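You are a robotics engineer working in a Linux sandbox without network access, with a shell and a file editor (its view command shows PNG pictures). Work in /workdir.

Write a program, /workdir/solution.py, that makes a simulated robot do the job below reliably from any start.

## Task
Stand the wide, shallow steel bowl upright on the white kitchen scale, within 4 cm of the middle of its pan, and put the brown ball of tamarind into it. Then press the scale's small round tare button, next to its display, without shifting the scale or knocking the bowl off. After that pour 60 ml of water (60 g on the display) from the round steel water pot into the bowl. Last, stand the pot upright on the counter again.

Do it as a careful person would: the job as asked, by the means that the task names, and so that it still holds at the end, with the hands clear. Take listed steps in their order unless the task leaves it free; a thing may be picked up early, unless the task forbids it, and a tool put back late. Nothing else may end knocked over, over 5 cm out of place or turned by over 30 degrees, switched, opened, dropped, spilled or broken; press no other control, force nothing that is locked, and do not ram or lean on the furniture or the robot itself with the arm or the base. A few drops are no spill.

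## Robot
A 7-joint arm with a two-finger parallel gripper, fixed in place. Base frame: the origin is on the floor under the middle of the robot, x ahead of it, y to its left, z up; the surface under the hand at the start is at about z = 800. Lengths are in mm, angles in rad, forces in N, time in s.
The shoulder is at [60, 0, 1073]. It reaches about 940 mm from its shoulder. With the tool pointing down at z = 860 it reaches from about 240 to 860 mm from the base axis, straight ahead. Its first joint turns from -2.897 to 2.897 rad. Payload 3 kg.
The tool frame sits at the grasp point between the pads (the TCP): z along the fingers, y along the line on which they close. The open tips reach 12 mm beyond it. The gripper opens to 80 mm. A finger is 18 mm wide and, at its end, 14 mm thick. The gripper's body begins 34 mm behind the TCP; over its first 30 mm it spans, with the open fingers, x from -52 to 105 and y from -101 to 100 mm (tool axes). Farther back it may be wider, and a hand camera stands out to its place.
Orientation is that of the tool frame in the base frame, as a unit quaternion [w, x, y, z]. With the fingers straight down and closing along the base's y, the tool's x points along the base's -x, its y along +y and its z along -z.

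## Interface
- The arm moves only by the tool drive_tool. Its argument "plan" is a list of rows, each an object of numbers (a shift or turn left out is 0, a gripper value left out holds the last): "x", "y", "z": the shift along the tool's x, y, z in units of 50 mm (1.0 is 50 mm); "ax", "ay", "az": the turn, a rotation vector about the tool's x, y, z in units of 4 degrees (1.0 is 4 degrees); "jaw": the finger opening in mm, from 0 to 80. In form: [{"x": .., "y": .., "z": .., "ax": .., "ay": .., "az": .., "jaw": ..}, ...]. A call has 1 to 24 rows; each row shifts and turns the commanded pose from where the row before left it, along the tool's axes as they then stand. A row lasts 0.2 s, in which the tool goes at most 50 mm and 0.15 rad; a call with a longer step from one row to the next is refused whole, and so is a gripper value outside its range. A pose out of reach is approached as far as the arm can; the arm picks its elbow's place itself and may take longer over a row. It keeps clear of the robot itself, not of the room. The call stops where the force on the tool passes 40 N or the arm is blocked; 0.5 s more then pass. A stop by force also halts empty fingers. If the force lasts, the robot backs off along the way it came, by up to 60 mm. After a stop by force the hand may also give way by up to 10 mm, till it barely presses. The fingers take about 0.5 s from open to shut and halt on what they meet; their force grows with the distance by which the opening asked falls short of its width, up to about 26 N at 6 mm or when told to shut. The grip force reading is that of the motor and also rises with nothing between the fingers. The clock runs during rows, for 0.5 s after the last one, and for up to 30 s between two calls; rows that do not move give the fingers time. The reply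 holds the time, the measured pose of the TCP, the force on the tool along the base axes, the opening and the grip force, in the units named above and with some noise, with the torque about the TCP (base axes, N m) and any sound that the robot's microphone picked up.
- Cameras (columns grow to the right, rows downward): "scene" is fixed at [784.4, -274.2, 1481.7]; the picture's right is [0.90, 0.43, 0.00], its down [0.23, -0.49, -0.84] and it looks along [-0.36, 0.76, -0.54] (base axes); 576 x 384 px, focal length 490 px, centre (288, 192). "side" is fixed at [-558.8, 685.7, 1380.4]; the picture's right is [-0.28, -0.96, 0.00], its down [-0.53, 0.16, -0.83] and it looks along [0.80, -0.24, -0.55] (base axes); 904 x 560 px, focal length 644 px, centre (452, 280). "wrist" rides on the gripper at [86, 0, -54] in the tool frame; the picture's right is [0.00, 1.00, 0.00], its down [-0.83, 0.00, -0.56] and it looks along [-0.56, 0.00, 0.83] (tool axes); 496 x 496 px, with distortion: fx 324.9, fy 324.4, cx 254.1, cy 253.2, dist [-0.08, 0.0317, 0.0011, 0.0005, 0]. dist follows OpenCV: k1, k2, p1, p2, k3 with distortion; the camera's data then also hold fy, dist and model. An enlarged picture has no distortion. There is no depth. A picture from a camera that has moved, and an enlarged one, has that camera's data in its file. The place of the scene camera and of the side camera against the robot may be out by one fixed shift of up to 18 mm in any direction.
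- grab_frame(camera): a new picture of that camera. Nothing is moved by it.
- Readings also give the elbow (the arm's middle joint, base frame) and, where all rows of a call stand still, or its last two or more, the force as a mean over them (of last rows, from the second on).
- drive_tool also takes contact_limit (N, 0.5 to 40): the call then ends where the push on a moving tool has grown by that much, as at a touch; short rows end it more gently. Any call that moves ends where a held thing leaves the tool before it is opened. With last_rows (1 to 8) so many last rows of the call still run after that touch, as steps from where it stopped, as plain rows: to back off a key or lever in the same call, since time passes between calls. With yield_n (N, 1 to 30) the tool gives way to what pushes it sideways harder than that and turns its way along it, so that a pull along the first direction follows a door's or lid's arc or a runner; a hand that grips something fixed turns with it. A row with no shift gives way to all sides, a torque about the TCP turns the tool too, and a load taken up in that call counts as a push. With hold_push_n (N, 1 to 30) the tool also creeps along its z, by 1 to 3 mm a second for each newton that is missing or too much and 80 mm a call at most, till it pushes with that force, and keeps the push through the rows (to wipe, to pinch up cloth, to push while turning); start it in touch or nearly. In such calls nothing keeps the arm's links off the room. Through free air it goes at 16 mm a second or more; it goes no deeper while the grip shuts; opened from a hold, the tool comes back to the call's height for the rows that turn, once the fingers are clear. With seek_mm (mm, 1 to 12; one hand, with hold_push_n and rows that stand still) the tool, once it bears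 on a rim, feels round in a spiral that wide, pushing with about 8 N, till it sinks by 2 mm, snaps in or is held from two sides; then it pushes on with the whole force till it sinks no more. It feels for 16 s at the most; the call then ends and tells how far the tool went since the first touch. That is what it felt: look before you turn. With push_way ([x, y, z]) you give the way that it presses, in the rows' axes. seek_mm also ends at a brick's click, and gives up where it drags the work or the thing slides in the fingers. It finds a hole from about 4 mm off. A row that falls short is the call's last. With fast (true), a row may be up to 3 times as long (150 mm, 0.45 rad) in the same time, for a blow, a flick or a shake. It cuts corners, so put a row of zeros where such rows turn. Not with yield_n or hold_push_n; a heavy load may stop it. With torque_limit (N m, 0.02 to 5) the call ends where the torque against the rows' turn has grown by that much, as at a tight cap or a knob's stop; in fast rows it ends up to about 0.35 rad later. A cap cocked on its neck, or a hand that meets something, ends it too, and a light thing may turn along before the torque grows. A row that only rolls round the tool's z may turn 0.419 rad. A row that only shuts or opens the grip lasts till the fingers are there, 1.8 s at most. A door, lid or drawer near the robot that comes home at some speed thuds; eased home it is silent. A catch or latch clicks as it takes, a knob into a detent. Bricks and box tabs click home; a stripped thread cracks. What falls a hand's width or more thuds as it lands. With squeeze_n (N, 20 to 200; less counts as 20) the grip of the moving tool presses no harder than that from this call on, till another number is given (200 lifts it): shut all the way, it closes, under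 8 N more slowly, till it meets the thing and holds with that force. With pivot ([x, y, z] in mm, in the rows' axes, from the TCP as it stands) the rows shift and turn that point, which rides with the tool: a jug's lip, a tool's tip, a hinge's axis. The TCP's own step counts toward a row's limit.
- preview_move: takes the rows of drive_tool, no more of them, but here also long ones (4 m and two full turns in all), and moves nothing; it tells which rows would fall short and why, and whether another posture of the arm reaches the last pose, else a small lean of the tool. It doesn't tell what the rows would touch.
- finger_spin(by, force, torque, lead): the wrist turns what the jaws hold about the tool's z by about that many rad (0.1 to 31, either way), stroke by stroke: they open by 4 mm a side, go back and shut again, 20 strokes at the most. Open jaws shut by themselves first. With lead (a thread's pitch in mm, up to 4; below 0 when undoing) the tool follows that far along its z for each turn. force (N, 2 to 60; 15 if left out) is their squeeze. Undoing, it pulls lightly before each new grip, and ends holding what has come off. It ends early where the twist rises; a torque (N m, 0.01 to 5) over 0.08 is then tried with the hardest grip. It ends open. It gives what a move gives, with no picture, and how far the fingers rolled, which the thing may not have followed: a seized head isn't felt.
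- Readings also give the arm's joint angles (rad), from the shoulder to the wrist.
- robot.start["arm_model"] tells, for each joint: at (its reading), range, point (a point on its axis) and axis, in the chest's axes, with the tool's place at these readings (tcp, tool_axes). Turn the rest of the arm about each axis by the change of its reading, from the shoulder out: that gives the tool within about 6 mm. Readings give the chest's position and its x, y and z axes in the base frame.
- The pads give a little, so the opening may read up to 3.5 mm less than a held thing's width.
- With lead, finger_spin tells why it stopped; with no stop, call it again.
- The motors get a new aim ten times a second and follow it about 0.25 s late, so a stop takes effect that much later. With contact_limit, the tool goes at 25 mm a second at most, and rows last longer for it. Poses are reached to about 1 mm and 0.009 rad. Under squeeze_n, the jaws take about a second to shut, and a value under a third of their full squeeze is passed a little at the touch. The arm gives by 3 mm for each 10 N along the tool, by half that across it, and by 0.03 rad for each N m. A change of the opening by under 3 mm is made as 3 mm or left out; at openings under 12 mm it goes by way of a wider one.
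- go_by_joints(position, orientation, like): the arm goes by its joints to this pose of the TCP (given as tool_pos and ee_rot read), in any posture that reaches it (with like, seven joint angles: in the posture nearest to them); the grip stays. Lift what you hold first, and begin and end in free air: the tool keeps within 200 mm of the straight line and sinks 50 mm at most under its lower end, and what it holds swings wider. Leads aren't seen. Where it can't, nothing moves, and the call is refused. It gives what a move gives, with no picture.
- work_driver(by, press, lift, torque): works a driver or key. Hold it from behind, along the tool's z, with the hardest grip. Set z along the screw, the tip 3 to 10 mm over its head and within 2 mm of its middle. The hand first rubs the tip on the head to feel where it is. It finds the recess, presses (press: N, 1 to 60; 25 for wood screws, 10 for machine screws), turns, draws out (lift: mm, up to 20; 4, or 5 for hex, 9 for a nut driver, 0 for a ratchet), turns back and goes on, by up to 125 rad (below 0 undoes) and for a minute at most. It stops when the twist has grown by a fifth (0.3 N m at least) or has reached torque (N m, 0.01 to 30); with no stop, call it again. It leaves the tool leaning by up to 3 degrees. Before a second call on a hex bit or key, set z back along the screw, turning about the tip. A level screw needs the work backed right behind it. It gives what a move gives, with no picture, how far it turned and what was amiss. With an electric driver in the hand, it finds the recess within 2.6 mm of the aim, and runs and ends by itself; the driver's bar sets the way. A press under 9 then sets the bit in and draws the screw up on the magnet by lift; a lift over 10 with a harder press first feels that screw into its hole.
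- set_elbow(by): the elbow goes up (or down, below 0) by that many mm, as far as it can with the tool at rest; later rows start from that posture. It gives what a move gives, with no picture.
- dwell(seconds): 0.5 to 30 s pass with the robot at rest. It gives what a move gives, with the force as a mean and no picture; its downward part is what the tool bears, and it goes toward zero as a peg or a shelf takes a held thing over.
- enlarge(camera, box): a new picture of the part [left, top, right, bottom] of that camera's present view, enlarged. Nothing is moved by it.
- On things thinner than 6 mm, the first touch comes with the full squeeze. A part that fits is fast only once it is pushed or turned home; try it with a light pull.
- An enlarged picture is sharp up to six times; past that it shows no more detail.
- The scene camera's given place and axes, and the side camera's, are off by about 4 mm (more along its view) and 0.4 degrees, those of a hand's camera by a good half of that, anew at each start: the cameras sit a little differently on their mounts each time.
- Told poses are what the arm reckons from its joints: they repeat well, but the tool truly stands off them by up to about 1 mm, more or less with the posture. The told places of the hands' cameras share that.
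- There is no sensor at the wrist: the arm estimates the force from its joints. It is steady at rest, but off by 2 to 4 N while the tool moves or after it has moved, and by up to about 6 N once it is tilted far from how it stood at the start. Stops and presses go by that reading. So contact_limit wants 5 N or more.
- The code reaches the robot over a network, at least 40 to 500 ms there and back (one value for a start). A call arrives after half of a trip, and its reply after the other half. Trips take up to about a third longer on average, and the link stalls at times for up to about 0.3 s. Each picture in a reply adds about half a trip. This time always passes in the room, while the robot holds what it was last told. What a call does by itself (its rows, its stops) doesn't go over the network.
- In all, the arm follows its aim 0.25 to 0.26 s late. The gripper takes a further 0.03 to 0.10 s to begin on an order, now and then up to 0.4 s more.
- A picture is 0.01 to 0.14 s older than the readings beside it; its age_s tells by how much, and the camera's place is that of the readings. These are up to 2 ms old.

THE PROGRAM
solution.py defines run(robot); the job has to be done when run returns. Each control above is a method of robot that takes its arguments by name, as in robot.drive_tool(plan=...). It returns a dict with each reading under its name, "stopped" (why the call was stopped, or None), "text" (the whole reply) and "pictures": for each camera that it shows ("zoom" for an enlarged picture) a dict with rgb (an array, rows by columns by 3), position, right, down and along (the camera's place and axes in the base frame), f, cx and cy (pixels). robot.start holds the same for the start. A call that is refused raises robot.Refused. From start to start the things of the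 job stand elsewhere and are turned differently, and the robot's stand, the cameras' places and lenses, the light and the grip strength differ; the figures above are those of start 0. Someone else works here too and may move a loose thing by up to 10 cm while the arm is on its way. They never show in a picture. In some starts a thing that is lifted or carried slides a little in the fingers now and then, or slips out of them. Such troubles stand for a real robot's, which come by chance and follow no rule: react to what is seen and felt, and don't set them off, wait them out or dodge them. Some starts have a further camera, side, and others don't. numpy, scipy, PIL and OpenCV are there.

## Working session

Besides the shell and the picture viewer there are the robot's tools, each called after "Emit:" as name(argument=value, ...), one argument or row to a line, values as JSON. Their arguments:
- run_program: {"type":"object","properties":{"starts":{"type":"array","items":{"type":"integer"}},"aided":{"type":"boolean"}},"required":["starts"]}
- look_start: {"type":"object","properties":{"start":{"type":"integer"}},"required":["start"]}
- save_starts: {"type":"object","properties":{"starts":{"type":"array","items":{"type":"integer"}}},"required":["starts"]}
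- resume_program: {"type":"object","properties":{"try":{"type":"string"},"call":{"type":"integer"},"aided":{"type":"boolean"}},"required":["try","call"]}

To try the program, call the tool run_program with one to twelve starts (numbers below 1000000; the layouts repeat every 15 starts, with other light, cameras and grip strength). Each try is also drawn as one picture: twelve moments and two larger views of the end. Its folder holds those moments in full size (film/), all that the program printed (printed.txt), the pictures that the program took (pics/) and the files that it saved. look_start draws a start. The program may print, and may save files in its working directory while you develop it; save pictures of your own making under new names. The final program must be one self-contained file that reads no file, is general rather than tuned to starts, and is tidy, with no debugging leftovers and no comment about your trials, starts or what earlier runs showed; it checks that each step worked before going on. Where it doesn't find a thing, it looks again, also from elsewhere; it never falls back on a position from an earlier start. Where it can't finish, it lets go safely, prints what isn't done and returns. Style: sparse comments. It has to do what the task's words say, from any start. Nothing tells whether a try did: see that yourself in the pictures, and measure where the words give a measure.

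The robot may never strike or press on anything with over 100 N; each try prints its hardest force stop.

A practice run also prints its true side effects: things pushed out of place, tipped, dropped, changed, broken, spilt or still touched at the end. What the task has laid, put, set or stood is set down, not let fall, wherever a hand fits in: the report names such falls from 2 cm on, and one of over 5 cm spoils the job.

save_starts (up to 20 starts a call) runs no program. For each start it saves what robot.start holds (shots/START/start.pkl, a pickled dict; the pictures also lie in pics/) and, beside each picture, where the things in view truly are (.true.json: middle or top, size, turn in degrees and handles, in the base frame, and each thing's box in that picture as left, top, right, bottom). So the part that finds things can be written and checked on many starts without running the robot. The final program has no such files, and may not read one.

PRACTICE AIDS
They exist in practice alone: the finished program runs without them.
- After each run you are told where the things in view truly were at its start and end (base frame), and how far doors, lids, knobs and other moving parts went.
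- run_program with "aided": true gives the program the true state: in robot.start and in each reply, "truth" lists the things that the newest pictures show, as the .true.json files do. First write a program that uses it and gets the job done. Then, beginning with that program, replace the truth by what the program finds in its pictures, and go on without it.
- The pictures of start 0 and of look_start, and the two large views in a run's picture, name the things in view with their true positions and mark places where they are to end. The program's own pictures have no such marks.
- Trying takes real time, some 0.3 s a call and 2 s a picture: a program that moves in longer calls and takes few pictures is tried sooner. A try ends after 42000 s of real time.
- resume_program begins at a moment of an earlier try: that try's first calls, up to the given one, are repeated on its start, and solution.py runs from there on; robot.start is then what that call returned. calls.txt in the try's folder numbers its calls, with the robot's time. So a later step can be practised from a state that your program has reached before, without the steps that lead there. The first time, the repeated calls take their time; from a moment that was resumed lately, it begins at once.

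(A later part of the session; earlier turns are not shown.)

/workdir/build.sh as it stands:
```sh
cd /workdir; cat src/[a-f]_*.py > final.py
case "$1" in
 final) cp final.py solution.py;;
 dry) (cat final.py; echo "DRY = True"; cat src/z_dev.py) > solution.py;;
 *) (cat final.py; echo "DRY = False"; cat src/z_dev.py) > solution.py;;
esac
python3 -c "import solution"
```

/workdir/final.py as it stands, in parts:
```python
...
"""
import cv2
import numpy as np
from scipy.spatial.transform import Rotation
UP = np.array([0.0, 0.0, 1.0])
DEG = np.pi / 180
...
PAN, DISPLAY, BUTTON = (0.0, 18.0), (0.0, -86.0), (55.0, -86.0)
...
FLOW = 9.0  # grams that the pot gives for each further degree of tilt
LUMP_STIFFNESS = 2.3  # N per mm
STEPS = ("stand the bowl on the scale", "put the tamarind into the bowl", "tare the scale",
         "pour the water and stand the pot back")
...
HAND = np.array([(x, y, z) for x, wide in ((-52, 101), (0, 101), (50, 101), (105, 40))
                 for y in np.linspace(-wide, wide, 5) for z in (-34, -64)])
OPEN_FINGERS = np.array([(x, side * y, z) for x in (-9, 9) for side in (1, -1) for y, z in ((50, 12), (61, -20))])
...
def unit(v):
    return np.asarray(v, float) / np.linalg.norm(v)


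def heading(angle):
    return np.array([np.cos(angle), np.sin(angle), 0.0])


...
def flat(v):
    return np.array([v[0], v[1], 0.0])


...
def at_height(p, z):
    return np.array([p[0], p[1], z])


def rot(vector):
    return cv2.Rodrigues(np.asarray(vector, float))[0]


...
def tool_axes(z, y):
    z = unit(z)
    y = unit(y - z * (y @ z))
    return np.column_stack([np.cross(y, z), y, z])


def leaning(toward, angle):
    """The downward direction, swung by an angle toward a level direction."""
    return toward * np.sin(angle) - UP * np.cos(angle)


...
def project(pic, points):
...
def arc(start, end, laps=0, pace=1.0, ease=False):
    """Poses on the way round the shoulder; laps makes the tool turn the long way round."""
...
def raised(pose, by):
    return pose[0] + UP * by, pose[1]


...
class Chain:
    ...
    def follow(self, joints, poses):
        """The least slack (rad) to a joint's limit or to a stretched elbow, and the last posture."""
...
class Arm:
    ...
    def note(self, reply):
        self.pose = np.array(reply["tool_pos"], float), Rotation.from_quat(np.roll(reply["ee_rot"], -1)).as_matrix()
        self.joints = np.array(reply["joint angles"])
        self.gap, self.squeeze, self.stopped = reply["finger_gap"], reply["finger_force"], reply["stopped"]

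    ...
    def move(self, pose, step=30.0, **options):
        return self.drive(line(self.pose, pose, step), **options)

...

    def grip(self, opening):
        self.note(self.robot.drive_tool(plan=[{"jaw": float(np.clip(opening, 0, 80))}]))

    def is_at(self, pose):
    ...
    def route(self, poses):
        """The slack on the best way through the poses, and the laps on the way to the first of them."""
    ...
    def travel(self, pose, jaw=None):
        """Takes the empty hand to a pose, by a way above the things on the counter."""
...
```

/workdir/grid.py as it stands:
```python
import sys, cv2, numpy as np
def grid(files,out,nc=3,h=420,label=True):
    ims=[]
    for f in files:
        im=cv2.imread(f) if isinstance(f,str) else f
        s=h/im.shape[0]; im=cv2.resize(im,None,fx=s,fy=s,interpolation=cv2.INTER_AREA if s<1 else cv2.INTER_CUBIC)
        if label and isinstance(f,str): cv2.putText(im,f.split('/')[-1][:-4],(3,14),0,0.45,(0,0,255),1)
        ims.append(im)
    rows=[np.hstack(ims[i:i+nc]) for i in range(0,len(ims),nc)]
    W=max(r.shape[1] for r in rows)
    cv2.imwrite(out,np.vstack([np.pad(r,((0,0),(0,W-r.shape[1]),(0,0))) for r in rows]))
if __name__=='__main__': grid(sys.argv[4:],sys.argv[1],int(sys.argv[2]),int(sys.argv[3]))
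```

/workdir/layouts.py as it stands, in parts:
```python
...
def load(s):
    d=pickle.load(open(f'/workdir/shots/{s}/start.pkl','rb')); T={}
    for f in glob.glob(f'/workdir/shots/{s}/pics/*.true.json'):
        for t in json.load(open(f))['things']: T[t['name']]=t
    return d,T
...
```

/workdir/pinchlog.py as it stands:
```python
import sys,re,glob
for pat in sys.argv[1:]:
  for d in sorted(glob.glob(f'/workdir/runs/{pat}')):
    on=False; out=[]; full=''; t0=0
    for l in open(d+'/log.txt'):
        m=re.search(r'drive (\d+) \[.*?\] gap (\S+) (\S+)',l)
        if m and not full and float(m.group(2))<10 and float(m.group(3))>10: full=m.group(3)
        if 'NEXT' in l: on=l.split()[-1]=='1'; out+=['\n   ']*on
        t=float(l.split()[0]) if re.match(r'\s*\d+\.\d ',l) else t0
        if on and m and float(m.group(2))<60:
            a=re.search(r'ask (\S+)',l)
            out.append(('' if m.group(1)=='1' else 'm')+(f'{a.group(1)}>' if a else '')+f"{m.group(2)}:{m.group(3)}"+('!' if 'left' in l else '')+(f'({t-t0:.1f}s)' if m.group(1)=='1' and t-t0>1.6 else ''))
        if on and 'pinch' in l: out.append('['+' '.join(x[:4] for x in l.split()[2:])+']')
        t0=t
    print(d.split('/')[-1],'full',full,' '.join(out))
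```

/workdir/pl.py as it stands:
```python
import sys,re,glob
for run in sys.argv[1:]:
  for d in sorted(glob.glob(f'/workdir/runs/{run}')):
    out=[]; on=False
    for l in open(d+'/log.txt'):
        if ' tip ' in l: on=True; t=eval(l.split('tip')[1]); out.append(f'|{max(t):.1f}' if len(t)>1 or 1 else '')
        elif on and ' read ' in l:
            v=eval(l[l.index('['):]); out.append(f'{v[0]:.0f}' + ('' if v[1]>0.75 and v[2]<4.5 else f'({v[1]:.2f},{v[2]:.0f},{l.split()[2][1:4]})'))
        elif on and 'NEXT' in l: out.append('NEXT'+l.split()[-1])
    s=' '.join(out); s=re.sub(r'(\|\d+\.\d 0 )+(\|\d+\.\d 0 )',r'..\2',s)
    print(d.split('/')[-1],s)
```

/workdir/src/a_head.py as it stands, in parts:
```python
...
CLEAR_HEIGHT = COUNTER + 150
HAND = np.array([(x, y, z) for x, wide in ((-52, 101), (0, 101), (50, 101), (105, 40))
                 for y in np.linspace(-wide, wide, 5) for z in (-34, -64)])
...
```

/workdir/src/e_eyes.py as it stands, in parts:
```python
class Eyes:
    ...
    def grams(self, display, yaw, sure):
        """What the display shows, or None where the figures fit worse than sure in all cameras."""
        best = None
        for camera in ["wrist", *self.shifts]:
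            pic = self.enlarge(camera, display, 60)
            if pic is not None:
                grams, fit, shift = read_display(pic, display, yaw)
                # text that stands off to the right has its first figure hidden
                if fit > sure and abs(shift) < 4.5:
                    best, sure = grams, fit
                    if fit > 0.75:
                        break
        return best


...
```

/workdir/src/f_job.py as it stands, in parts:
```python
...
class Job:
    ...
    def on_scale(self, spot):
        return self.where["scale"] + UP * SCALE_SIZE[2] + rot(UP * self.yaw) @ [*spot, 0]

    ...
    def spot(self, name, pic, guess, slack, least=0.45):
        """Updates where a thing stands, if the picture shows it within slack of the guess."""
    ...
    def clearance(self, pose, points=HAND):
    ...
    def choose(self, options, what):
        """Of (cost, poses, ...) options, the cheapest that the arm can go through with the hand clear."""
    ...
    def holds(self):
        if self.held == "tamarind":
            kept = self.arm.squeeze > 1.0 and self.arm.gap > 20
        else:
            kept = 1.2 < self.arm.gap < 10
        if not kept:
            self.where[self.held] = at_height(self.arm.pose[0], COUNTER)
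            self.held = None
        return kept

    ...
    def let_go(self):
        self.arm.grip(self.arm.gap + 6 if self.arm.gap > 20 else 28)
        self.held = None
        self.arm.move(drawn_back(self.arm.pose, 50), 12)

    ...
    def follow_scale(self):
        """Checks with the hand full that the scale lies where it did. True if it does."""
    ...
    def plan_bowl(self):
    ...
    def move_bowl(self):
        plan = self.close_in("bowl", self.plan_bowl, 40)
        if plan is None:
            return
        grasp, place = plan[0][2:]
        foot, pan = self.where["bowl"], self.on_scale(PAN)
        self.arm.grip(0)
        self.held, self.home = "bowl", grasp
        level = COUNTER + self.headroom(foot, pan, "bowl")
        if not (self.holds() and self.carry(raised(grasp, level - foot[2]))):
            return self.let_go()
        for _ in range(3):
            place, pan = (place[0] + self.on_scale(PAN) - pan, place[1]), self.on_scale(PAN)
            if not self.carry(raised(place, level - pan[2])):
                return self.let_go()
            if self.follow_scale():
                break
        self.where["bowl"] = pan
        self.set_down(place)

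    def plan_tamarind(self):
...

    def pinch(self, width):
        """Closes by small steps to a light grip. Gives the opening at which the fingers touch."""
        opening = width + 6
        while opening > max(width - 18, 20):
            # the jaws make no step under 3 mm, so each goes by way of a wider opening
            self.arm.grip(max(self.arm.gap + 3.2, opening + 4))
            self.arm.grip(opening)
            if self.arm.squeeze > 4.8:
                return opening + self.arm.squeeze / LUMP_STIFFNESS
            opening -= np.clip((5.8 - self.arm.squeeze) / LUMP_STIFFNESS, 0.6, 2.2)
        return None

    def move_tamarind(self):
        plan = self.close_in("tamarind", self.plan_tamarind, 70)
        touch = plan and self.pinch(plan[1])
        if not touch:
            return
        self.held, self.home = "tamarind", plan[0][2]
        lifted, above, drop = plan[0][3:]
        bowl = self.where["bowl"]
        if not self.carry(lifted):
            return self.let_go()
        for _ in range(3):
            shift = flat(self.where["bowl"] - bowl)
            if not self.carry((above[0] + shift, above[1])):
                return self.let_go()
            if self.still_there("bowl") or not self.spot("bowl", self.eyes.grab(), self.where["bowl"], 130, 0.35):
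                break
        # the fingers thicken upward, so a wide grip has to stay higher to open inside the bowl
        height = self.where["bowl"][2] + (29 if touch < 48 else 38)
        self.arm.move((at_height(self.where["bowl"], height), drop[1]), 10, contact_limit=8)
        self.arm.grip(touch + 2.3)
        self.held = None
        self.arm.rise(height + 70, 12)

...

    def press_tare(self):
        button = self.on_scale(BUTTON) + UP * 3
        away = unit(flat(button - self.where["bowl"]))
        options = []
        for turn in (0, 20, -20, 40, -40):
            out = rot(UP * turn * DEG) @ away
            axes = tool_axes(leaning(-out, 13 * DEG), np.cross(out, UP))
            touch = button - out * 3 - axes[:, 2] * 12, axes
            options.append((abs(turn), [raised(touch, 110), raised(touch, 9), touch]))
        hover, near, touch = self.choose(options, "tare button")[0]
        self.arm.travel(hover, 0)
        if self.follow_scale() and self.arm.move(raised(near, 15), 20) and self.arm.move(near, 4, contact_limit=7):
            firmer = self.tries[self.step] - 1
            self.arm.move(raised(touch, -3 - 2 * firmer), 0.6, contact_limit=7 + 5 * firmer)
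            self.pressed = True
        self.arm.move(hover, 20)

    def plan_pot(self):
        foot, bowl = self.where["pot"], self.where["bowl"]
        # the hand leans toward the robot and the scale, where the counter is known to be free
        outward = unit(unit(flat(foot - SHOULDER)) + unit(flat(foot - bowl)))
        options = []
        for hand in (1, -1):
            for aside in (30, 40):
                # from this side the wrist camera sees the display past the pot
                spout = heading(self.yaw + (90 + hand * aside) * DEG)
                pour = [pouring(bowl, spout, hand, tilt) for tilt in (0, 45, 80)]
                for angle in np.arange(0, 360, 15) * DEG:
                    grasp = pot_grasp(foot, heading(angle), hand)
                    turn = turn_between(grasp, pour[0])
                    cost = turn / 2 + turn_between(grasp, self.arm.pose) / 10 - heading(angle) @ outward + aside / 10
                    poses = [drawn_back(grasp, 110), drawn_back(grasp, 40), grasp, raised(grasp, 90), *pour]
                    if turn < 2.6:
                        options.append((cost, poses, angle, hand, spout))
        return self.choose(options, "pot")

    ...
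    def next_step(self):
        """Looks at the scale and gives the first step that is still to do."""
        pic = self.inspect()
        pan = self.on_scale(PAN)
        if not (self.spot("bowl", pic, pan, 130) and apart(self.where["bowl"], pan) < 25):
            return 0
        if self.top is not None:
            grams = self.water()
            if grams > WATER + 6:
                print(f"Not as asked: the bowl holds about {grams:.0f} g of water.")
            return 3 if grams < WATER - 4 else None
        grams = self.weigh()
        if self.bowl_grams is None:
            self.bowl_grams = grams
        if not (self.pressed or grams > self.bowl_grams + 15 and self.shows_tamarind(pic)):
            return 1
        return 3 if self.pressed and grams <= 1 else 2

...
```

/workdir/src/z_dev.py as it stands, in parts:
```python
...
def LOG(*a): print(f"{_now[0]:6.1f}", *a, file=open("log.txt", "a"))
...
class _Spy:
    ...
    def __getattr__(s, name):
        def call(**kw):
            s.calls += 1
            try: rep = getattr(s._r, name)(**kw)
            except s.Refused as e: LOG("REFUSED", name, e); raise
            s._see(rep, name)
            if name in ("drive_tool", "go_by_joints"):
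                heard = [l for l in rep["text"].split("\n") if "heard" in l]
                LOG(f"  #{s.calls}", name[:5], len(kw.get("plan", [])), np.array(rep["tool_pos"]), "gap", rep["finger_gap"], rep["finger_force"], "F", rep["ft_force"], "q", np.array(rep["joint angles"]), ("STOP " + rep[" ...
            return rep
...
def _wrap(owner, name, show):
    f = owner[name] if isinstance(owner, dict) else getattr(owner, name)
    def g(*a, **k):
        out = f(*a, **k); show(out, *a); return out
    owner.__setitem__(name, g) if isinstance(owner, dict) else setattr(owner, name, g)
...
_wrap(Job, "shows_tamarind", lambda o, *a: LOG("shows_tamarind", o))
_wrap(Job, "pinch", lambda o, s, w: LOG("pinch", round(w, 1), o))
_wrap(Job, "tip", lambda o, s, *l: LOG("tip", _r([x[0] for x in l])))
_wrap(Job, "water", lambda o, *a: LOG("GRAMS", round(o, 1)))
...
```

```bash
cd /workdir && python3 - <<'E'
s=open('src/f_job.py').read()
def sub(a,b,new):
    global s
    i=s.index(a); j=s.index(b,i) if b else len(s)
    s=s[:i]+new+s[j:]
def rep(a,b):
    global s
    assert s.count(a)==1,(a,s.count(a)); s=s.replace(a,b)
sub("    def press_tare(self):","    def plan_pot(self):",'''    def plan_tare(self):
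        button = self.on_scale(BUTTON) + UP * 3
        away = unit(flat(button - self.where["bowl"]))
        options = []
        for turn, lean, roll in product(range(-60, 61, 10), (13, 6, 22), (0, 10, -10)):
            out = rot(UP * turn * DEG) @ away
            axes = tool_axes(leaning(-out, lean * DEG), np.cross(out, UP)) @ rot([roll * DEG, 0, 0])
            # the lowest edge or corner of the shut fingertips presses
            tip = np.r_[np.clip(-8 * axes[2, :2], -1, 1) * (6, 11), 12]
            touch = button - axes @ tip, axes
            cost = abs(turn) / 15 + abs(lean - 13) / 8 + abs(roll) / 3
            options.append((cost, [raised(touch, 110), raised(touch, 7), touch]))
        return self.choose(options, "tare button")[0]

    def press_tare(self):
        hover, near, touch = self.plan_tare()
        self.arm.travel(hover, 0)
        if self.follow_scale() and self.arm.move(raised(near, 15), 15, contact_limit=12):
            firmer = self.tries[self.step] - 1
            self.arm.move(near, 4, contact_limit=7)
            self.arm.move(raised(touch, -5 - 2 * firmer), 0.6, contact_limit=7 + 5 * firmer)
            self.pressed = True
        self.arm.move(hover, 20)

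''')
sub("    def pinch(self, width):","    def move_tamarind(self):",'''    def pinch(self, width):
        """Closes by small steps to a light grip. False if the fingers meet nothing."""
        for opening in np.arange(width + 6, max(width - 18, 20), -1.5):
            # the jaws make no step under 3 mm, so each goes by way of a wider opening
            self.arm.grip(opening + 5.5, GENTLE)
            self.arm.grip(opening, GENTLE)
            if self.arm.squeeze > 4.5:
                return True
        return False

''')
rep('''        touch = plan and self.pinch(plan[1])
        if not touch:
            return
''','''        if not (plan and self.pinch(plan[1])):
            return
        free = self.arm.gap + 4.5
''')
rep("(29 if touch < 48 else 38)","(29 if free < 50.5 else 38)")
rep("self.arm.grip(touch + 2.3)","self.arm.grip(free)")
rep('''            kept = self.arm.squeeze > 1.0 and self.arm.gap > 20
''','''            if 0.8 < self.arm.squeeze < 2.8:
                self.arm.grip(0, GENTLE)
            kept = self.arm.squeeze > 0.8 and self.arm.gap > 15
''')
rep("self.arm.gap + 6 if self.arm.gap > 20 else 28","max(self.arm.gap + 8, 28)")
open('src/f_job.py','w').write(s)
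s=open('src/a_head.py').read()
rep("LUMP_STIFFNESS = 2.3  # N per mm\n","GENTLE = 20  # N, the lowest limit on the squeeze that the gripper takes\n")
rep("import cv2\n","from itertools import product\n\nimport cv2\n")
rep("for z in (-34, -64)])","for z in (-34, -64, -90)])")
rep("np.linspace(-wide, wide, 5)","np.linspace(-wide, wide, 9)")
open('src/a_head.py','w').write(s)
s=open('src/d_arm.py').read()
rep('''    def grip(self, opening):
        self.note(self.robot.drive_tool(plan=[{"jaw": float(np.clip(opening, 0, 80))}]))
''','''    def grip(self, opening, limit=200):
        self.note(self.robot.drive_tool(plan=[{"jaw": float(np.clip(opening, 0, 80))}], squeeze_n=limit))
''')
open('src/d_arm.py','w').write(s)
s=open('src/z_dev.py').read()
rep('''"gap", rep["finger_gap"], rep["finger_force"],''','''"gap", rep["finger_gap"], rep["finger_force"], *([f"ask {kw['plan'][0]['jaw']:.1f}"] if "squeeze_n" in kw else []),''')
open('src/z_dev.py','w').write(s)
E
sh build.sh dry
cat > plans.py <<'E'
from final import *
from layouts import load
import time
np.set_printoptions(precision=2,suppress=True,linewidth=200)
class R: pass
def ang(a): return round(np.degrees(np.arccos(-a[2,2])))
for s in range(15):
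    d,T=load(s); r=R(); r.start=d; j=Job(r)
    P=lambda n: at_height(T[n]['centre'],800)
    j.where={'scale':P('kitchen scale'),'bowl':P('steel small bowl'),'pot':P('steel water pot'),'tamarind':P('tamarind pulp')}; j.yaw=T['kitchen scale']['yaw']*DEG
    ahead=heading(j.yaw+np.pi/2); pose=at_height(j.where['scale']-ahead*60,1030),tool_axes(-UP,np.cross(UP,ahead))
    sl,q=j.arm.chain.follow(j.arm.joints,arc(j.arm.pose,pose,j.arm.route([pose])[1])); j.arm.joints,j.arm.pose=q,pose
    out=[s]
    for name,f in (('bowl',lambda: j.plan_bowl()[0]),('tam',lambda: j.plan_tamarind()[0]),('tare',j.plan_tare),('pot',lambda: j.plan_pot()[0])):
        t=time.process_time()
        try:
            p=f(); out.append(f"{name} c{min(j.clearance(x) for x in p):.0f} s{j.arm.route(p)[0]:.2f} lean{ang(p[2][1])} {time.process_time()-t:.1f}s |")
        except Failed as e: out.append(name+' FAIL |')
        j.where['bowl']=j.on_scale(PAN)
    print(*out)
E
python3 plans.py
```

```text
0 bowl c23 s0.96 lean8 0.0s | tam c11 s0.87 lean0 0.0s | tare c10 s0.79 lean13 0.0s | pot c16 s0.47 lean22 0.0s |
1 bowl c23 s0.77 lean8 0.0s | tam c11 s0.24 lean12 0.9s | tare c10 s0.25 lean13 0.0s | pot c16 s0.30 lean22 0.0s |
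2 bowl c23 s0.97 lean8 0.0s | tam c11 s0.71 lean0 0.0s | tare c10 s0.40 lean13 0.0s | pot c16 s0.54 lean22 0.0s |
3 bowl c23 s0.27 lean8 0.0s | tam c11 s0.40 lean0 0.0s | tare c10 s0.16 lean22 0.2s | pot c16 s0.20 lean22 0.6s |
4 bowl c23 s0.83 lean8 0.0s | tam c11 s0.55 lean0 0.0s | tare c10 s0.55 lean13 0.0s | pot c16 s0.21 lean22 0.1s |
5 bowl c23 s0.89 lean8 0.0s | tam c11 s0.35 lean22 1.4s | tare c10 s0.43 lean13 0.0s | pot c16 s0.56 lean22 0.0s |
6 bowl c23 s0.77 lean8 0.0s | tam c11 s0.80 lean0 0.0s | tare c10 s0.37 lean13 0.0s | pot c16 s0.23 lean22 0.0s |
7 bowl c23 s0.52 lean8 0.0s | tam c11 s0.16 lean12 1.1s | tare c10 s0.70 lean13 0.0s | pot c16 s0.40 lean22 0.0s |
8 bowl c23 s0.52 lean8 0.0s | tam c11 s0.62 lean0 0.0s | tare c6 s0.38 lean16 0.0s | pot c16 s0.15 lean22 0.3s |
9 bowl c23 s0.85 lean8 0.0s | tam c11 s0.67 lean0 0.0s | tare c10 s0.53 lean13 0.0s | pot c16 s0.47 lean22 0.0s |
10 bowl c23 s0.65 lean8 0.0s | tam c11 s0.18 lean12 1.0s | tare c10 s1.12 lean13 0.0s | pot c16 s0.76 lean22 0.2s |
11 bowl c23 s0.39 lean8 0.0s | tam c11 s0.76 lean0 0.0s | tare c10 s0.53 lean13 0.0s | pot c16 s0.30 lean22 0.0s |
12 bowl c23 s0.88 lean8 0.0s | tam c11 s0.57 lean0 0.0s | tare c10 s0.50 lean13 0.0s | pot c16 s0.47 lean22 0.0s |
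13 bowl c23 s0.95 lean8 0.0s | tam c11 s0.20 lean12 0.7s | tare c10 s0.53 lean13 0.0s | pot c16 s0.21 lean22 0.0s |
14 bowl c23 s0.76 lean8 0.0s | tam c11 s0.78 lean0 0.0s | tare c10 s0.25 lean13 0.0s | pot c16 s0.53 lean22 0.0s |
```

```bash
cd /workdir && grep -A4 "NEXT 2" runs/018_start4/log.txt | cut -c1-100; ls runs/018_start4 | grep -E "p02[3-9]"; python3 - <<'E'
import pickle,cv2,glob,numpy as np
from final import *
from grid import grid
ims=[]
for run,pat in (('018_start4','p02[4-8]_s*'),('018_start9','p02[4-8]_s*')):
  for f in sorted(glob.glob(f'runs/{run}/{pat}')):
    p=pickle.load(open(f,'rb')); b=p['truth']['kitchen scale tare button']; c=np.array(b['centre'])+[0,0,170]
    u,v=project(p,c); h=int(170*p['f']/((c-p['position'])@p['along']))
    im=cv2.getRectSubPix(p['rgb'],(2*h,2*h),(float(u),float(v))); ims.append(cv2.resize(im,(400,400),interpolation=cv2.INTER_CUBIC)[:,:,::-1].copy())
grid(ims,'v/a.png',4,400)
E
```

```text
  79.2 NEXT 2
  82.1   #63 drive 7 [365.7 385.7 943.1] gap 0.0 13.6 F [-0.8, -0.2, 1.9] q [ 0.9 -0.   0.   2.5  0.
  82.1 follow True
  84.5   #67 drive 5 [365.8 386.6 856.9] gap 0.0 13.3 F [-0.2, -0.2, 1.0] q [ 0.9  0.2  0.   2.5  0.
  86.0   #68 drive 4 [365.5 385.8 841.3] gap 0.0 12.8 F [0.3, 0.2, 1.3] q [ 0.9  0.2  0.   2.5  0.6 
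p023_wrist.pkl
p024_zoom.pkl
p025_wrist.pkl
p026_scene.pkl
p027_side.pkl
p028_wrist.pkl
p029_zoom.pkl
```

View /workdir/v/a.png

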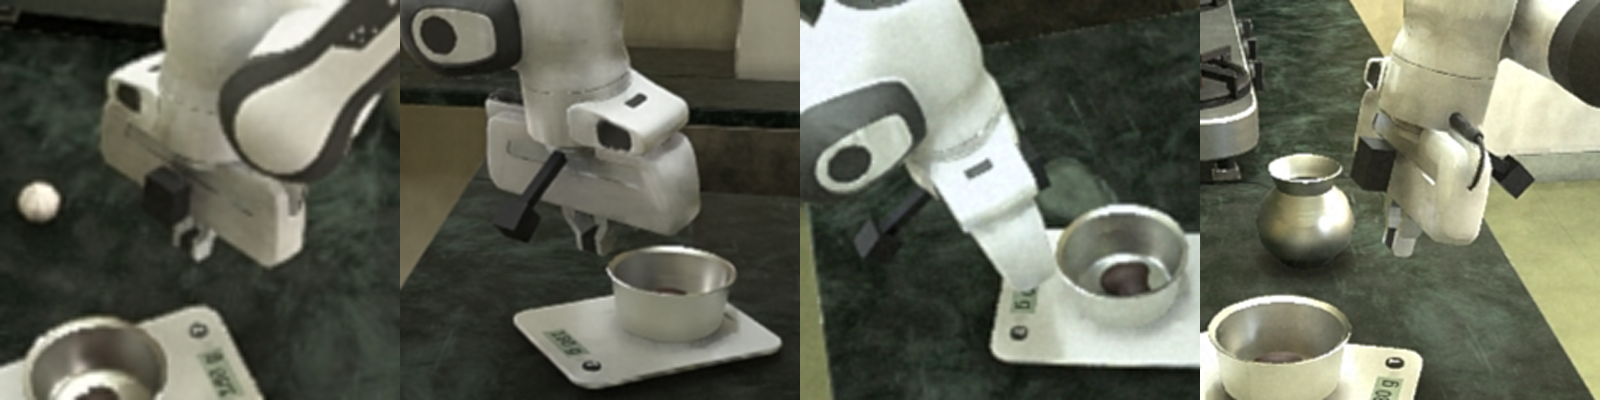

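```bash
cd /workdir && python3 - <<'E'
def rep(a,b):
    global s
    assert s.count(a)==1,(a,s.count(a)); s=s.replace(a,b)
s=open('src/a_head.py').read()
rep("((-52, 101), (0, 101), (50, 101), (105, 40))","((-52, 40), (-32, 101), (0, 101), (32, 101), (65, 40), (105, 40))")
open('src/a_head.py','w').write(s)
s=open('src/f_job.py').read()
rep('''        pan = self.on_scale(PAN)
        if not (self.spot("bowl", pic, pan, 130)''','''        pan = self.on_scale(PAN)
        if "pot" in self.where:
            self.spot("pot", pic, self.where["pot"], 110, 0.55)
        if not (self.spot("bowl", pic, pan, 130)''')
open('src/f_job.py','w').write(s)
E
sh build.sh dry; python3 plans.py | cut -d'|' -f3,4; grep -h "likely pot" runs/01[58]*/log.txt | sed 's/.*err/err/' | tr '\n' ' '
```

```text
 tare c10 s0.79 lean13 0.0s | pot c16 s0.47 lean22 0.0s 
 tare c10 s0.25 lean13 0.0s | pot c16 s0.30 lean22 0.0s 
 tare c10 s0.40 lean13 0.0s | pot c16 s0.54 lean22 0.0s 
 tare c10 s0.16 lean22 0.2s | pot c16 s0.20 lean22 0.6s 
 tare c10 s0.55 lean13 0.0s | pot c16 s0.21 lean22 0.1s 
 tare c10 s0.43 lean13 0.0s | pot c16 s0.56 lean22 0.0s 
 tare c10 s0.37 lean13 0.0s | pot c16 s0.23 lean22 0.0s 
 tare c10 s0.70 lean13 0.0s | pot c16 s0.40 lean22 0.0s 
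 tare c10 s0.27 lean16 0.0s | pot c16 s0.15 lean22 0.4s 
 tare c10 s0.53 lean13 0.0s | pot c16 s0.47 lean22 0.0s 
 tare c10 s1.12 lean13 0.0s | pot c16 s0.76 lean22 0.3s 
 tare c10 s0.53 lean13 0.0s | pot c16 s0.30 lean22 0.0s 
 tare c10 s0.50 lean13 0.0s | pot c16 s0.47 lean22 0.0s 
 tare c10 s0.53 lean13 0.0s | pot c16 s0.21 lean22 0.0s 
 tare c10 s0.25 lean13 0.0s | pot c16 s0.53 lean22 0.0s 
err [-3.   1.5] err [-6.5 -4. ] err [0.5 0. ] err [-1.5  4. ] err [1.5 4. ] err [-0.5  3. ] err [-1.5 -1. ] err [-3.5  5.5] err [ -8.  -17.5] err [2.5 1.5] 
```

Emit:
run_program(
  starts=[8,11,12,13,14,3],
  aided=true,
)

```text
start 8: the program ran to its end; ended at 163 s after 107 calls; force stops 0; side effects: none; picture: runs/023_start8/film.png
truly, at the start (base frame, mm): steel small bowl middle [491.0, -162.0, 829.0], turned 38.0 degrees; kitchen scale pan top [401.0, -358.0, 818.0], turned -118.0 degrees; tamarind pulp middle [681.0, -176.0, 812.0], turned -168.0 degrees; kitchen scale tare button middle [283.0, -357.0, 819.0], slid to -0.0 (shut 0.0, open 2.0); steel water pot middle [158.0, -260.0, 854.0], turned 137.0 degrees; granite counter top [453.0, -382.0, 800.0], turned -135.0 degrees; kitchen scale middle [385.0, -349.0, 809.0], turned -118.0 degrees; garlic middle [384.0, -596.0, 816.0], turned -135.0 degrees
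truly, at the end (base frame, mm): steel small bowl middle [403.0, -356.0, 847.0], turned 15.0 degrees; kitchen scale pan top [401.0, -358.0, 818.0], turned -118.0 degrees; tamarind pulp middle [402.0, -355.0, 834.0], turned 162.0 degrees; kitchen scale tare button middle [283.0, -357.0, 819.0], slid to -0.0 (shut 0.0, open 2.0); steel water pot middle [161.0, -261.0, 854.0], turned 140.0 degrees; granite counter top [453.0, -382.0, 800.0], turned -135.0 degrees; kitchen scale middle [385.0, -349.0, 809.0], turned -118.0 degrees; garlic middle [384.0, -596.0, 816.0], turned -135.0 degrees; sink side top drawer middle [439.0, -220.0, 614.0], slid to 0.0 (shut 0.0, open 368.0)
truly, parts that move: kitchen scale tare button slides from 0 (shut) to 2 (open) mm: -0 at the start, -0 to 1.6 on the way, -0 at the end; sink side top drawer slides from 0 (shut) to 368 (open) mm: 0 at the start, 0 to 0 on the way, 0 at the end; sink side middle drawer slides from 0 (shut) to 368 (open) mm: 0 at the start, 0 to 0 on the way, 0 at the end; purifier switch turns from 0 (shut) to 30 (open) degrees: 0 at the start, 0 to 0 on the way, 0 at the end

start 11: the program ran to its end; ended at 164 s after 120 calls; force stops 0; side effects: none; picture: runs/023_start11/film.png
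truly, at the start (base frame, mm): steel small bowl middle [356.0, 279.0, 829.0], turned 20.0 degrees; kitchen scale pan top [565.0, 211.0, 818.0], turned -45.0 degrees; tamarind pulp middle [414.0, 661.0, 812.0], turned -86.0 degrees; kitchen scale tare button middle [530.0, 99.0, 819.0], slid to -0.0 (shut 0.0, open 2.0); steel water pot middle [870.0, 59.0, 854.0], turned 30.0 degrees; granite counter top [594.0, 240.0, 800.0], turned -45.0 degrees; kitchen scale middle [552.0, 199.0, 809.0], turned -45.0 degrees
truly, at the end (base frame, mm): steel small bowl middle [568.0, 215.0, 847.0], turned -3.0 degrees; tamarind pulp middle [563.0, 215.0, 834.0], turned -128.0 degrees; kitchen scale tare button middle [530.0, 99.0, 819.0], slid to -0.0 (shut 0.0, open 2.0); steel water pot middle [874.0, 49.0, 854.0], turned 30.0 degrees; granite counter top [594.0, 240.0, 800.0], turned -45.0 degrees; kitchen scale middle [552.0, 199.0, 809.0], turned -45.0 degrees; garlic middle [814.0, 177.0, 816.0], turned -45.0 degrees
truly, parts that move: kitchen scale tare button slides from 0 (shut) to 2 (open) mm: -0 at the start, -0 to 1.3 on the way, -0 at the end

start 12: the program ran to its end; ended at 155 s after 111 calls; force stops 0; side effects: none; picture: runs/023_start12/film.png
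truly, at the start (base frame, mm): steel small bowl middle [110.0, 590.0, 829.0], turned -60.0 degrees; kitchen scale pan top [335.0, 531.0, 818.0], turned -32.0 degrees; tamarind pulp middle [314.0, 730.0, 812.0], turned 153.0 degrees; kitchen scale tare button middle [327.0, 414.0, 819.0], slid to -0.0 (shut 0.0, open 2.0); steel water pot middle [487.0, 361.0, 854.0], turned 43.0 degrees; granite counter top [382.0, 523.0, 800.0], turned -45.0 degrees; kitchen scale middle [325.0, 516.0, 809.0], turned -32.0 degrees; garlic middle [561.0, 420.0, 816.0], turned -45.0 degrees
truly, at the end (base frame, mm): steel small bowl middle [335.0, 530.0, 847.0], turned -83.0 degrees; kitchen scale pan top [335.0, 531.0, 818.0], turned -32.0 degrees; tamarind pulp middle [333.0, 532.0, 834.0], turned 148.0 degrees; kitchen scale tare button middle [327.0, 414.0, 819.0], slid to -0.0 (shut 0.0, open 2.0); steel water pot middle [486.0, 354.0, 854.0], turned 38.0 degrees; granite counter top [382.0, 523.0, 800.0], turned -45.0 degrees; kitchen scale middle [325.0, 516.0, 809.0], turned -32.0 degrees; garlic middle [561.0, 420.0, 816.0], turned -45.0 degrees
truly, parts that move: kitchen scale tare button slides from 0 (shut) to 2 (open) mm: -0 at the start, -0 to 1.4 on the way, -0 at the end; sink side top drawer slides from 0 (shut) to 368 (open) mm: 0 at the start, 0 to 0 on the way, 0 at the end; purifier switch turns from 0 (shut) to 30 (open) degrees: 0 at the start, 0 to 0 on the way, 0 at the end

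start 13: the program ran to its end; ended at 205 s after 117 calls; force stops 0; side effects: none; picture: runs/023_start13/film.png
truly, at the start (base frame, mm): steel small bowl middle [78.0, 583.0, 829.0], turned -129.0 degrees; kitchen scale pan top [364.0, 538.0, 818.0], turned -41.0 degrees; tamarind pulp middle [76.0, 811.0, 812.0], turned -23.0 degrees; kitchen scale tare button middle [337.0, 424.0, 819.0], slid to -0.0 (shut 0.0, open 2.0); steel water pot middle [525.0, 123.0, 854.0], turned -20.0 degrees; granite counter top [382.0, 523.0, 800.0], turned -45.0 degrees; kitchen scale middle [352.0, 525.0, 809.0], turned -41.0 degrees; garlic middle [561.0, 458.0, 816.0], turned -45.0 degrees
truly, at the end (base frame, mm): steel small bowl middle [357.0, 532.0, 847.0], turned -152.0 degrees; tamarind pulp middle [355.0, 531.0, 834.0], turned -51.0 degrees; kitchen scale tare button middle [337.0, 424.0, 819.0], slid to -0.0 (shut 0.0, open 2.0); steel water pot middle [524.0, 123.0, 854.0], turned -20.0 degrees; granite counter top [382.0, 523.0, 800.0], turned -45.0 degrees; kitchen scale middle [352.0, 525.0, 809.0], turned -41.0 degrees; garlic middle [561.0, 458.0, 816.0], turned -45.0 degrees
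truly, parts that move: kitchen scale tare button slides from 0 (shut) to 2 (open) mm: -0 at the start, -0 to 1.6 on the way, -0 at the end; sink side top drawer slides from 0 (shut) to 368 (open) mm: 0 at the start, 0 to 0 on the way, 0 at the end; sink side middle drawer slides from 0 (shut) to 368 (open) mm: 0 at the start, 0 to 0 on the way, 0 at the end; stove side top drawer slides from 0 (shut) to 368 (open) mm: 0 at the start, 0 to 0 on the way, 0 at the end

start 14: the program ran to its end; ended at 156 s after 109 calls; force stops 0; side effects: none; picture: runs/023_start14/film.png
truly, at the start (base frame, mm): steel small bowl middle [107.0, 541.0, 829.0], turned -27.0 degrees; kitchen scale pan top [403.0, 418.0, 818.0], turned -69.0 degrees; tamarind pulp middle [253.0, 694.0, 812.0], turned 121.0 degrees; kitchen scale tare button middle [327.0, 328.0, 819.0], slid to -0.0 (shut 0.0, open 2.0); steel water pot middle [595.0, 175.0, 854.0], turned 70.0 degrees; granite counter top [417.0, 488.0, 800.0], turned -45.0 degrees; kitchen scale middle [387.0, 411.0, 809.0], turned -69.0 degrees
truly, at the end (base frame, mm): steel small bowl middle [414.0, 416.0, 847.0], turned -72.0 degrees; kitchen scale pan top [403.0, 418.0, 818.0], turned -69.0 degrees; tamarind pulp middle [415.0, 418.0, 834.0], turned 101.0 degrees; kitchen scale tare button middle [327.0, 328.0, 819.0], slid to -0.0 (shut 0.0, open 2.0); steel water pot middle [593.0, 178.0, 854.0], turned 70.0 degrees; granite counter top [417.0, 488.0, 800.0], turned -45.0 degrees; kitchen scale middle [387.0, 411.0, 809.0], turned -69.0 degrees; garlic middle [636.0, 424.0, 816.0], turned -45.0 degrees
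truly, parts that move: kitchen scale tare button slides from 0 (shut) to 2 (open) mm: -0 at the start, -0 to 1.2 on the way, -0 at the end; sink side top drawer slides from 0 (shut) to 368 (open) mm: 0 at the start, 0 to 0 on the way, 0 at the end; sink side middle drawer slides from 0 (shut) to 368 (open) mm: 0 at the start, 0 to 0 on the way, 0 at the end; purifier switch turns from 0 (shut) to 30 (open) degrees: 0 at the start, 0 to 0 on the way, 0 at the end; big burner knob turns from 0 (shut) to 180 (open) degrees: 0 at the start, 0 to 0 on the way, 0 at the end

start 3: the program ran to its end; ended at 164 s after 119 calls; force stops 0; side effects: none; picture: runs/023_start3/film.png
truly, at the start (base frame, mm): steel small bowl middle [261.0, 334.0, 829.0], turned -52.0 degrees; kitchen scale pan top [422.0, 230.0, 818.0], turned -46.0 degrees; tamarind pulp middle [428.0, 693.0, 812.0], turned 114.0 degrees; kitchen scale tare button middle [386.0, 118.0, 819.0], slid to -0.0 (shut 0.0, open 2.0); steel water pot middle [714.0, 121.0, 854.0], turned -37.0 degrees; granite counter top [523.0, 311.0, 800.0], turned -45.0 degrees; kitchen scale middle [409.0, 217.0, 809.0], turned -46.0 degrees
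truly, at the end (base frame, mm): steel small bowl middle [413.0, 226.0, 847.0], turned -61.0 degrees; tamarind pulp middle [416.0, 229.0, 834.0], turned 86.0 degrees; kitchen scale tare button middle [386.0, 118.0, 819.0], slid to -0.0 (shut 0.0, open 2.0); steel water pot middle [714.0, 122.0, 854.0], turned -30.0 degrees; granite counter top [523.0, 311.0, 800.0], turned -45.0 degrees; kitchen scale middle [409.0, 217.0, 809.0], turned -46.0 degrees; garlic middle [699.0, 249.0, 816.0], turned -45.0 degrees
truly, parts that move: kitchen scale tare button slides from 0 (shut) to 2 (open) mm: -0 at the start, -0 to 1.4 on the way, -0 at the end; sink side top drawer slides from 0 (shut) to 368 (open) mm: 0 at the start, 0 to 0 on the way, 0 at the end; sink side middle drawer slides from 0 (shut) to 368 (open) mm: 0 at the start, 0 to 0 on the way, 0 at the end; purifier switch turns from 0 (shut) to 30 (open) degrees: 0 at the start, 0 to 0 on the way, 0 at the end; purifier tap turns from 0 (shut) to 90 (open) degrees: 0 at the start, 0 to 0 on the way, 0 at the end
```

```bash
cd /workdir; python3 pinchlog.py '023_*' | sed 's/ [0-9.]*>[0-9.]*:0\.[012]\b//g'; python3 pl.py '018_*' '023_*'; for d in runs/018_* runs/023_*; do echo -n "$d "; grep "inhand pot" $d/log.txt | sed "s/.*inhand pot//; s/{.*'tilt'/tilt/; s/, 'foot.*//" | tr -d '\n'; echo; done; grep -h "read" runs/018_*/log.txt runs/023_*/log.txt | sed 's/.*\[//; s/\]//' | awk -F', ' '{printf "%s/%s ", $2, $3}'
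```

```text
023_start11 full 28.6 
    41.5>41.9:1.9 40.0>41.2:3.3 38.5>39.7:5.0 [44.5 True] m39.4:4.0 m39.4:4.1 m39.4:4.5 m39.4:3.8 m44.6:0.0 m44.6:0.0
023_start12 full 38.3 
    47.7>47.9:0.6 41.7>40.7:5.7 [44.7 True] m40.7:5.6 m40.7:5.2 m40.7:5.5 m44.8:0.1 m44.8:0.0
023_start13 full 37.8 
   (1.6s) 43.1>43.1:1.2 47.1>47.1:0.3 41.6>41.6:5.3! [44.6 True] m41.6:5.4 m41.6:5.8 m41.6:5.5 m41.6:5.4 m45.6:0.0 m45.6:0.2
023_start14 full 41.1 
    41.5>40.9:4.2 40.0>40.0:5.5! [43.0 True] m40.0:5.3 m40.0:5.9 m40.0:5.2 m45.0:0.0 m45.0:0.2
023_start3 full 41.4 
    40.2>40.3:1.4 38.7>37.0:32.7!(2.0s) [43.2 True] m37.0:32.1 m37.0:32.1 m37.0:32.1 m37.0:32.5 m42.0:0.1 m42.0:0.1
023_start8 full 34.2 
    41.7>41.6:1.2 40.2>40.2:4.9 [41.7 True] m40.2:4.5! m40.2:4.8 m40.2:4.4 40.2:4.9 m40.2:5.1 m45.2:0.1 m45.2:0.0
018_start4 ..|52.0 0 |0.0
018_start5 ..|52.0 0 |0.0
018_start6 ..|52.0 0 |0.0
018_start7 |20.0 0 |35.0 0(0.96,4,041) 0 |45.0 0(0.95,4,043) 0 |52.0 0(0.95,4,045) 0 |0.0
018_start8 
018_start9 ..|52.0 0 |0.0
023_start11 ..|52.0 0 |0.0
023_start12 ..|52.0 0 |0.0
023_start13 ..|52.0 0 |0.0
023_start14 ..|52.0 0 |0.0
023_start3 ..|45.0 0 |52.0 3(0.62,-1,041) 0(0.61,5,042) 0 |0.0
023_start8 ..|52.0 0 |0.0
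runs/018_start4  [  1.9 -13.9  55.8] tilt: 2 [  1.9 -13.9  55.8] tilt: 2 [  1.3 -14.3  55.2] tilt: 53
runs/018_start5  [  0.2 -13.6  55.5] tilt: 3 [  0.2 -13.6  55.5] tilt: 3 [ -0.3 -14.3  55.5] tilt: 52
runs/018_start6  [ -0.3 -13.5  54.4] tilt: 3 [ -0.3 -13.5  54.4] tilt: 3 [  0.2 -14.2  54.7] tilt: 53
runs/018_start7  [  0.6 -13.   55.5] tilt: 3 [  0.6 -13.   55.5] tilt: 3 [  0.5 -14.1  56.1] tilt: 53
runs/018_start8 
runs/018_start9  [ -0.1 -13.4  53.2] tilt: 2 [ -0.1 -13.4  53.2] tilt: 2 [  3.2 -13.5  54.3] tilt: 52
runs/023_start11  [ -1.2 -12.7  56.7] tilt: 3 [ -1.2 -12.7  56.7] tilt: 3 [  3.  -13.9  55.6] tilt: 52
runs/023_start12  [ -1.9 -11.9  54.8] tilt: 3 [ -1.9 -11.9  54.8] tilt: 3 [ -0.  -13.3  53.3] tilt: 53
runs/023_start13  [  1.1 -13.7  54. ] tilt: 0 [  1.1 -13.7  54. ] tilt: 0 [  1.5 -14.4  54.1] tilt: 52
runs/023_start14  [ -0.8 -12.   54.5] tilt: 2 [ -0.8 -12.   54.5] tilt: 2 [ -0.8 -12.5  54.7] tilt: 53
runs/023_start3  [-3.3 12.9 53.5] tilt: 1 [-3.3 12.9 53.5] tilt: 1 [-2.1 14.  53.7] tilt: 52
runs/023_start8  [  0.7 -14.3  54.8] tilt: 1 [  0.7 -14.3  54.8] tilt: 1 [  0.4 -14.8  53.7] tilt: 52
0.95/-0.94 0.95/0.19 0.96/0.38 0.95/1.88 0.96/2.25 0.95/2.25 0.96/1.88 0.84/-0.19 0.91/0.19 0.95/0.38 0.98/0.0 0.97/-0.38 0.98/-0.75 0.97/-0.75 0.95/-0.56 0.94/-0.94 0.94/0.38 0.95/1.88 0.95/2.25 0.96/2.25 0.95/2.62 0.92/-1.31 0.96/-1.31 0.95/0.38 0.95/3.75 0.96/4.5 0.95/1.12 0.95/4.5 0.95/1.12 0.95/4.5 0.96/1.12 0.85/0.19 0.81/-0.19 0.9/-0.19 0.88/-0.19 0.91/0.0 0.95/-0.38 0.94/-0.38 0.95/-0.38 0.97/-0.38 0.92/-0.19 0.95/-0.19 0.96/0.0 0.96/-0.38 0.96/-0.75 0.97/-0.75 0.97/-0.75 0.96/-0.94 0.96/-0.94 0.95/-0.75 0.95/0.75 0.97/1.12 0.96/0.75 0.97/1.12 0.95/-0.19 0.93/-0.56 0.96/-0.75 0.97/0.38 0.97/0.75 0.96/0.38 0.96/0.75 0.82/-0.56 0.82/-0.19 0.93/0.38 0.96/-1.12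 0.96/-1.12 0.97/-1.12 0.97/-1.12 0.96/0.56 0.94/-0.56 0.96/0.38 0.94/-1.12 0.97/-1.12 0.93/-0.75 0.62/-0.75 0.61/5.25 0.93/0.38 0.87/0.19 0.85/-0.56 0.94/0.38 0.94/-1.12 0.95/-1.5 0.97/-1.5 0.97/-1.5 
```

```bash
cd /workdir; python3 - <<'E'
def sub(a,b,new):
    global s
    i=s.index(a); j=s.index(b,i) if b else len(s)
    s=s[:i]+new+s[j:]
def rep(a,b):
    global s
    assert s.count(a)==1,(a,s.count(a)); s=s.replace(a,b)
s=open('src/f_job.py').read()
sub("    def pinch(self, width):","    def move_tamarind(self):","")
rep('''        if not (plan and self.pinch(plan[1])):
            return
        free = self.arm.gap + 4.5
''','''        if plan is None:
            return
        self.arm.grip(plan[1] + 12, GENTLE)
        self.arm.grip(0, GENTLE)
        if self.arm.gap < 30:
            self.arm.grip(70)
            return self.let_go()
        free = self.arm.gap + 6
''')
sub('''        if self.held == "tamarind":
            if 0.8''','''        if not kept:''','''        kept = self.arm.gap > 15 if self.held == "tamarind" else 1.2 < self.arm.gap < 10
''')
open('src/f_job.py','w').write(s)
s=open('src/e_eyes.py').read()
rep("abs(shift) < 4.5:",'(abs(shift) < 4.5 or camera == "wrist"):')
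rep("# text that stands off to the right has its first figure hidden","# the fixed cameras may have a figure hidden, which sets the rest of the text off centre")
open('src/e_eyes.py','w').write(s)
s=open('src/z_dev.py').read()
rep('''_wrap(Job, "pinch", lambda o, s, w: LOG("pinch", round(w, 1), o))\n''','')
rep("if DRY:\n","if DRY:\n    GENTLE = 24\n")
open('src/z_dev.py','w').write(s)
E
sh build.sh dry
```

```text
(no output)
```

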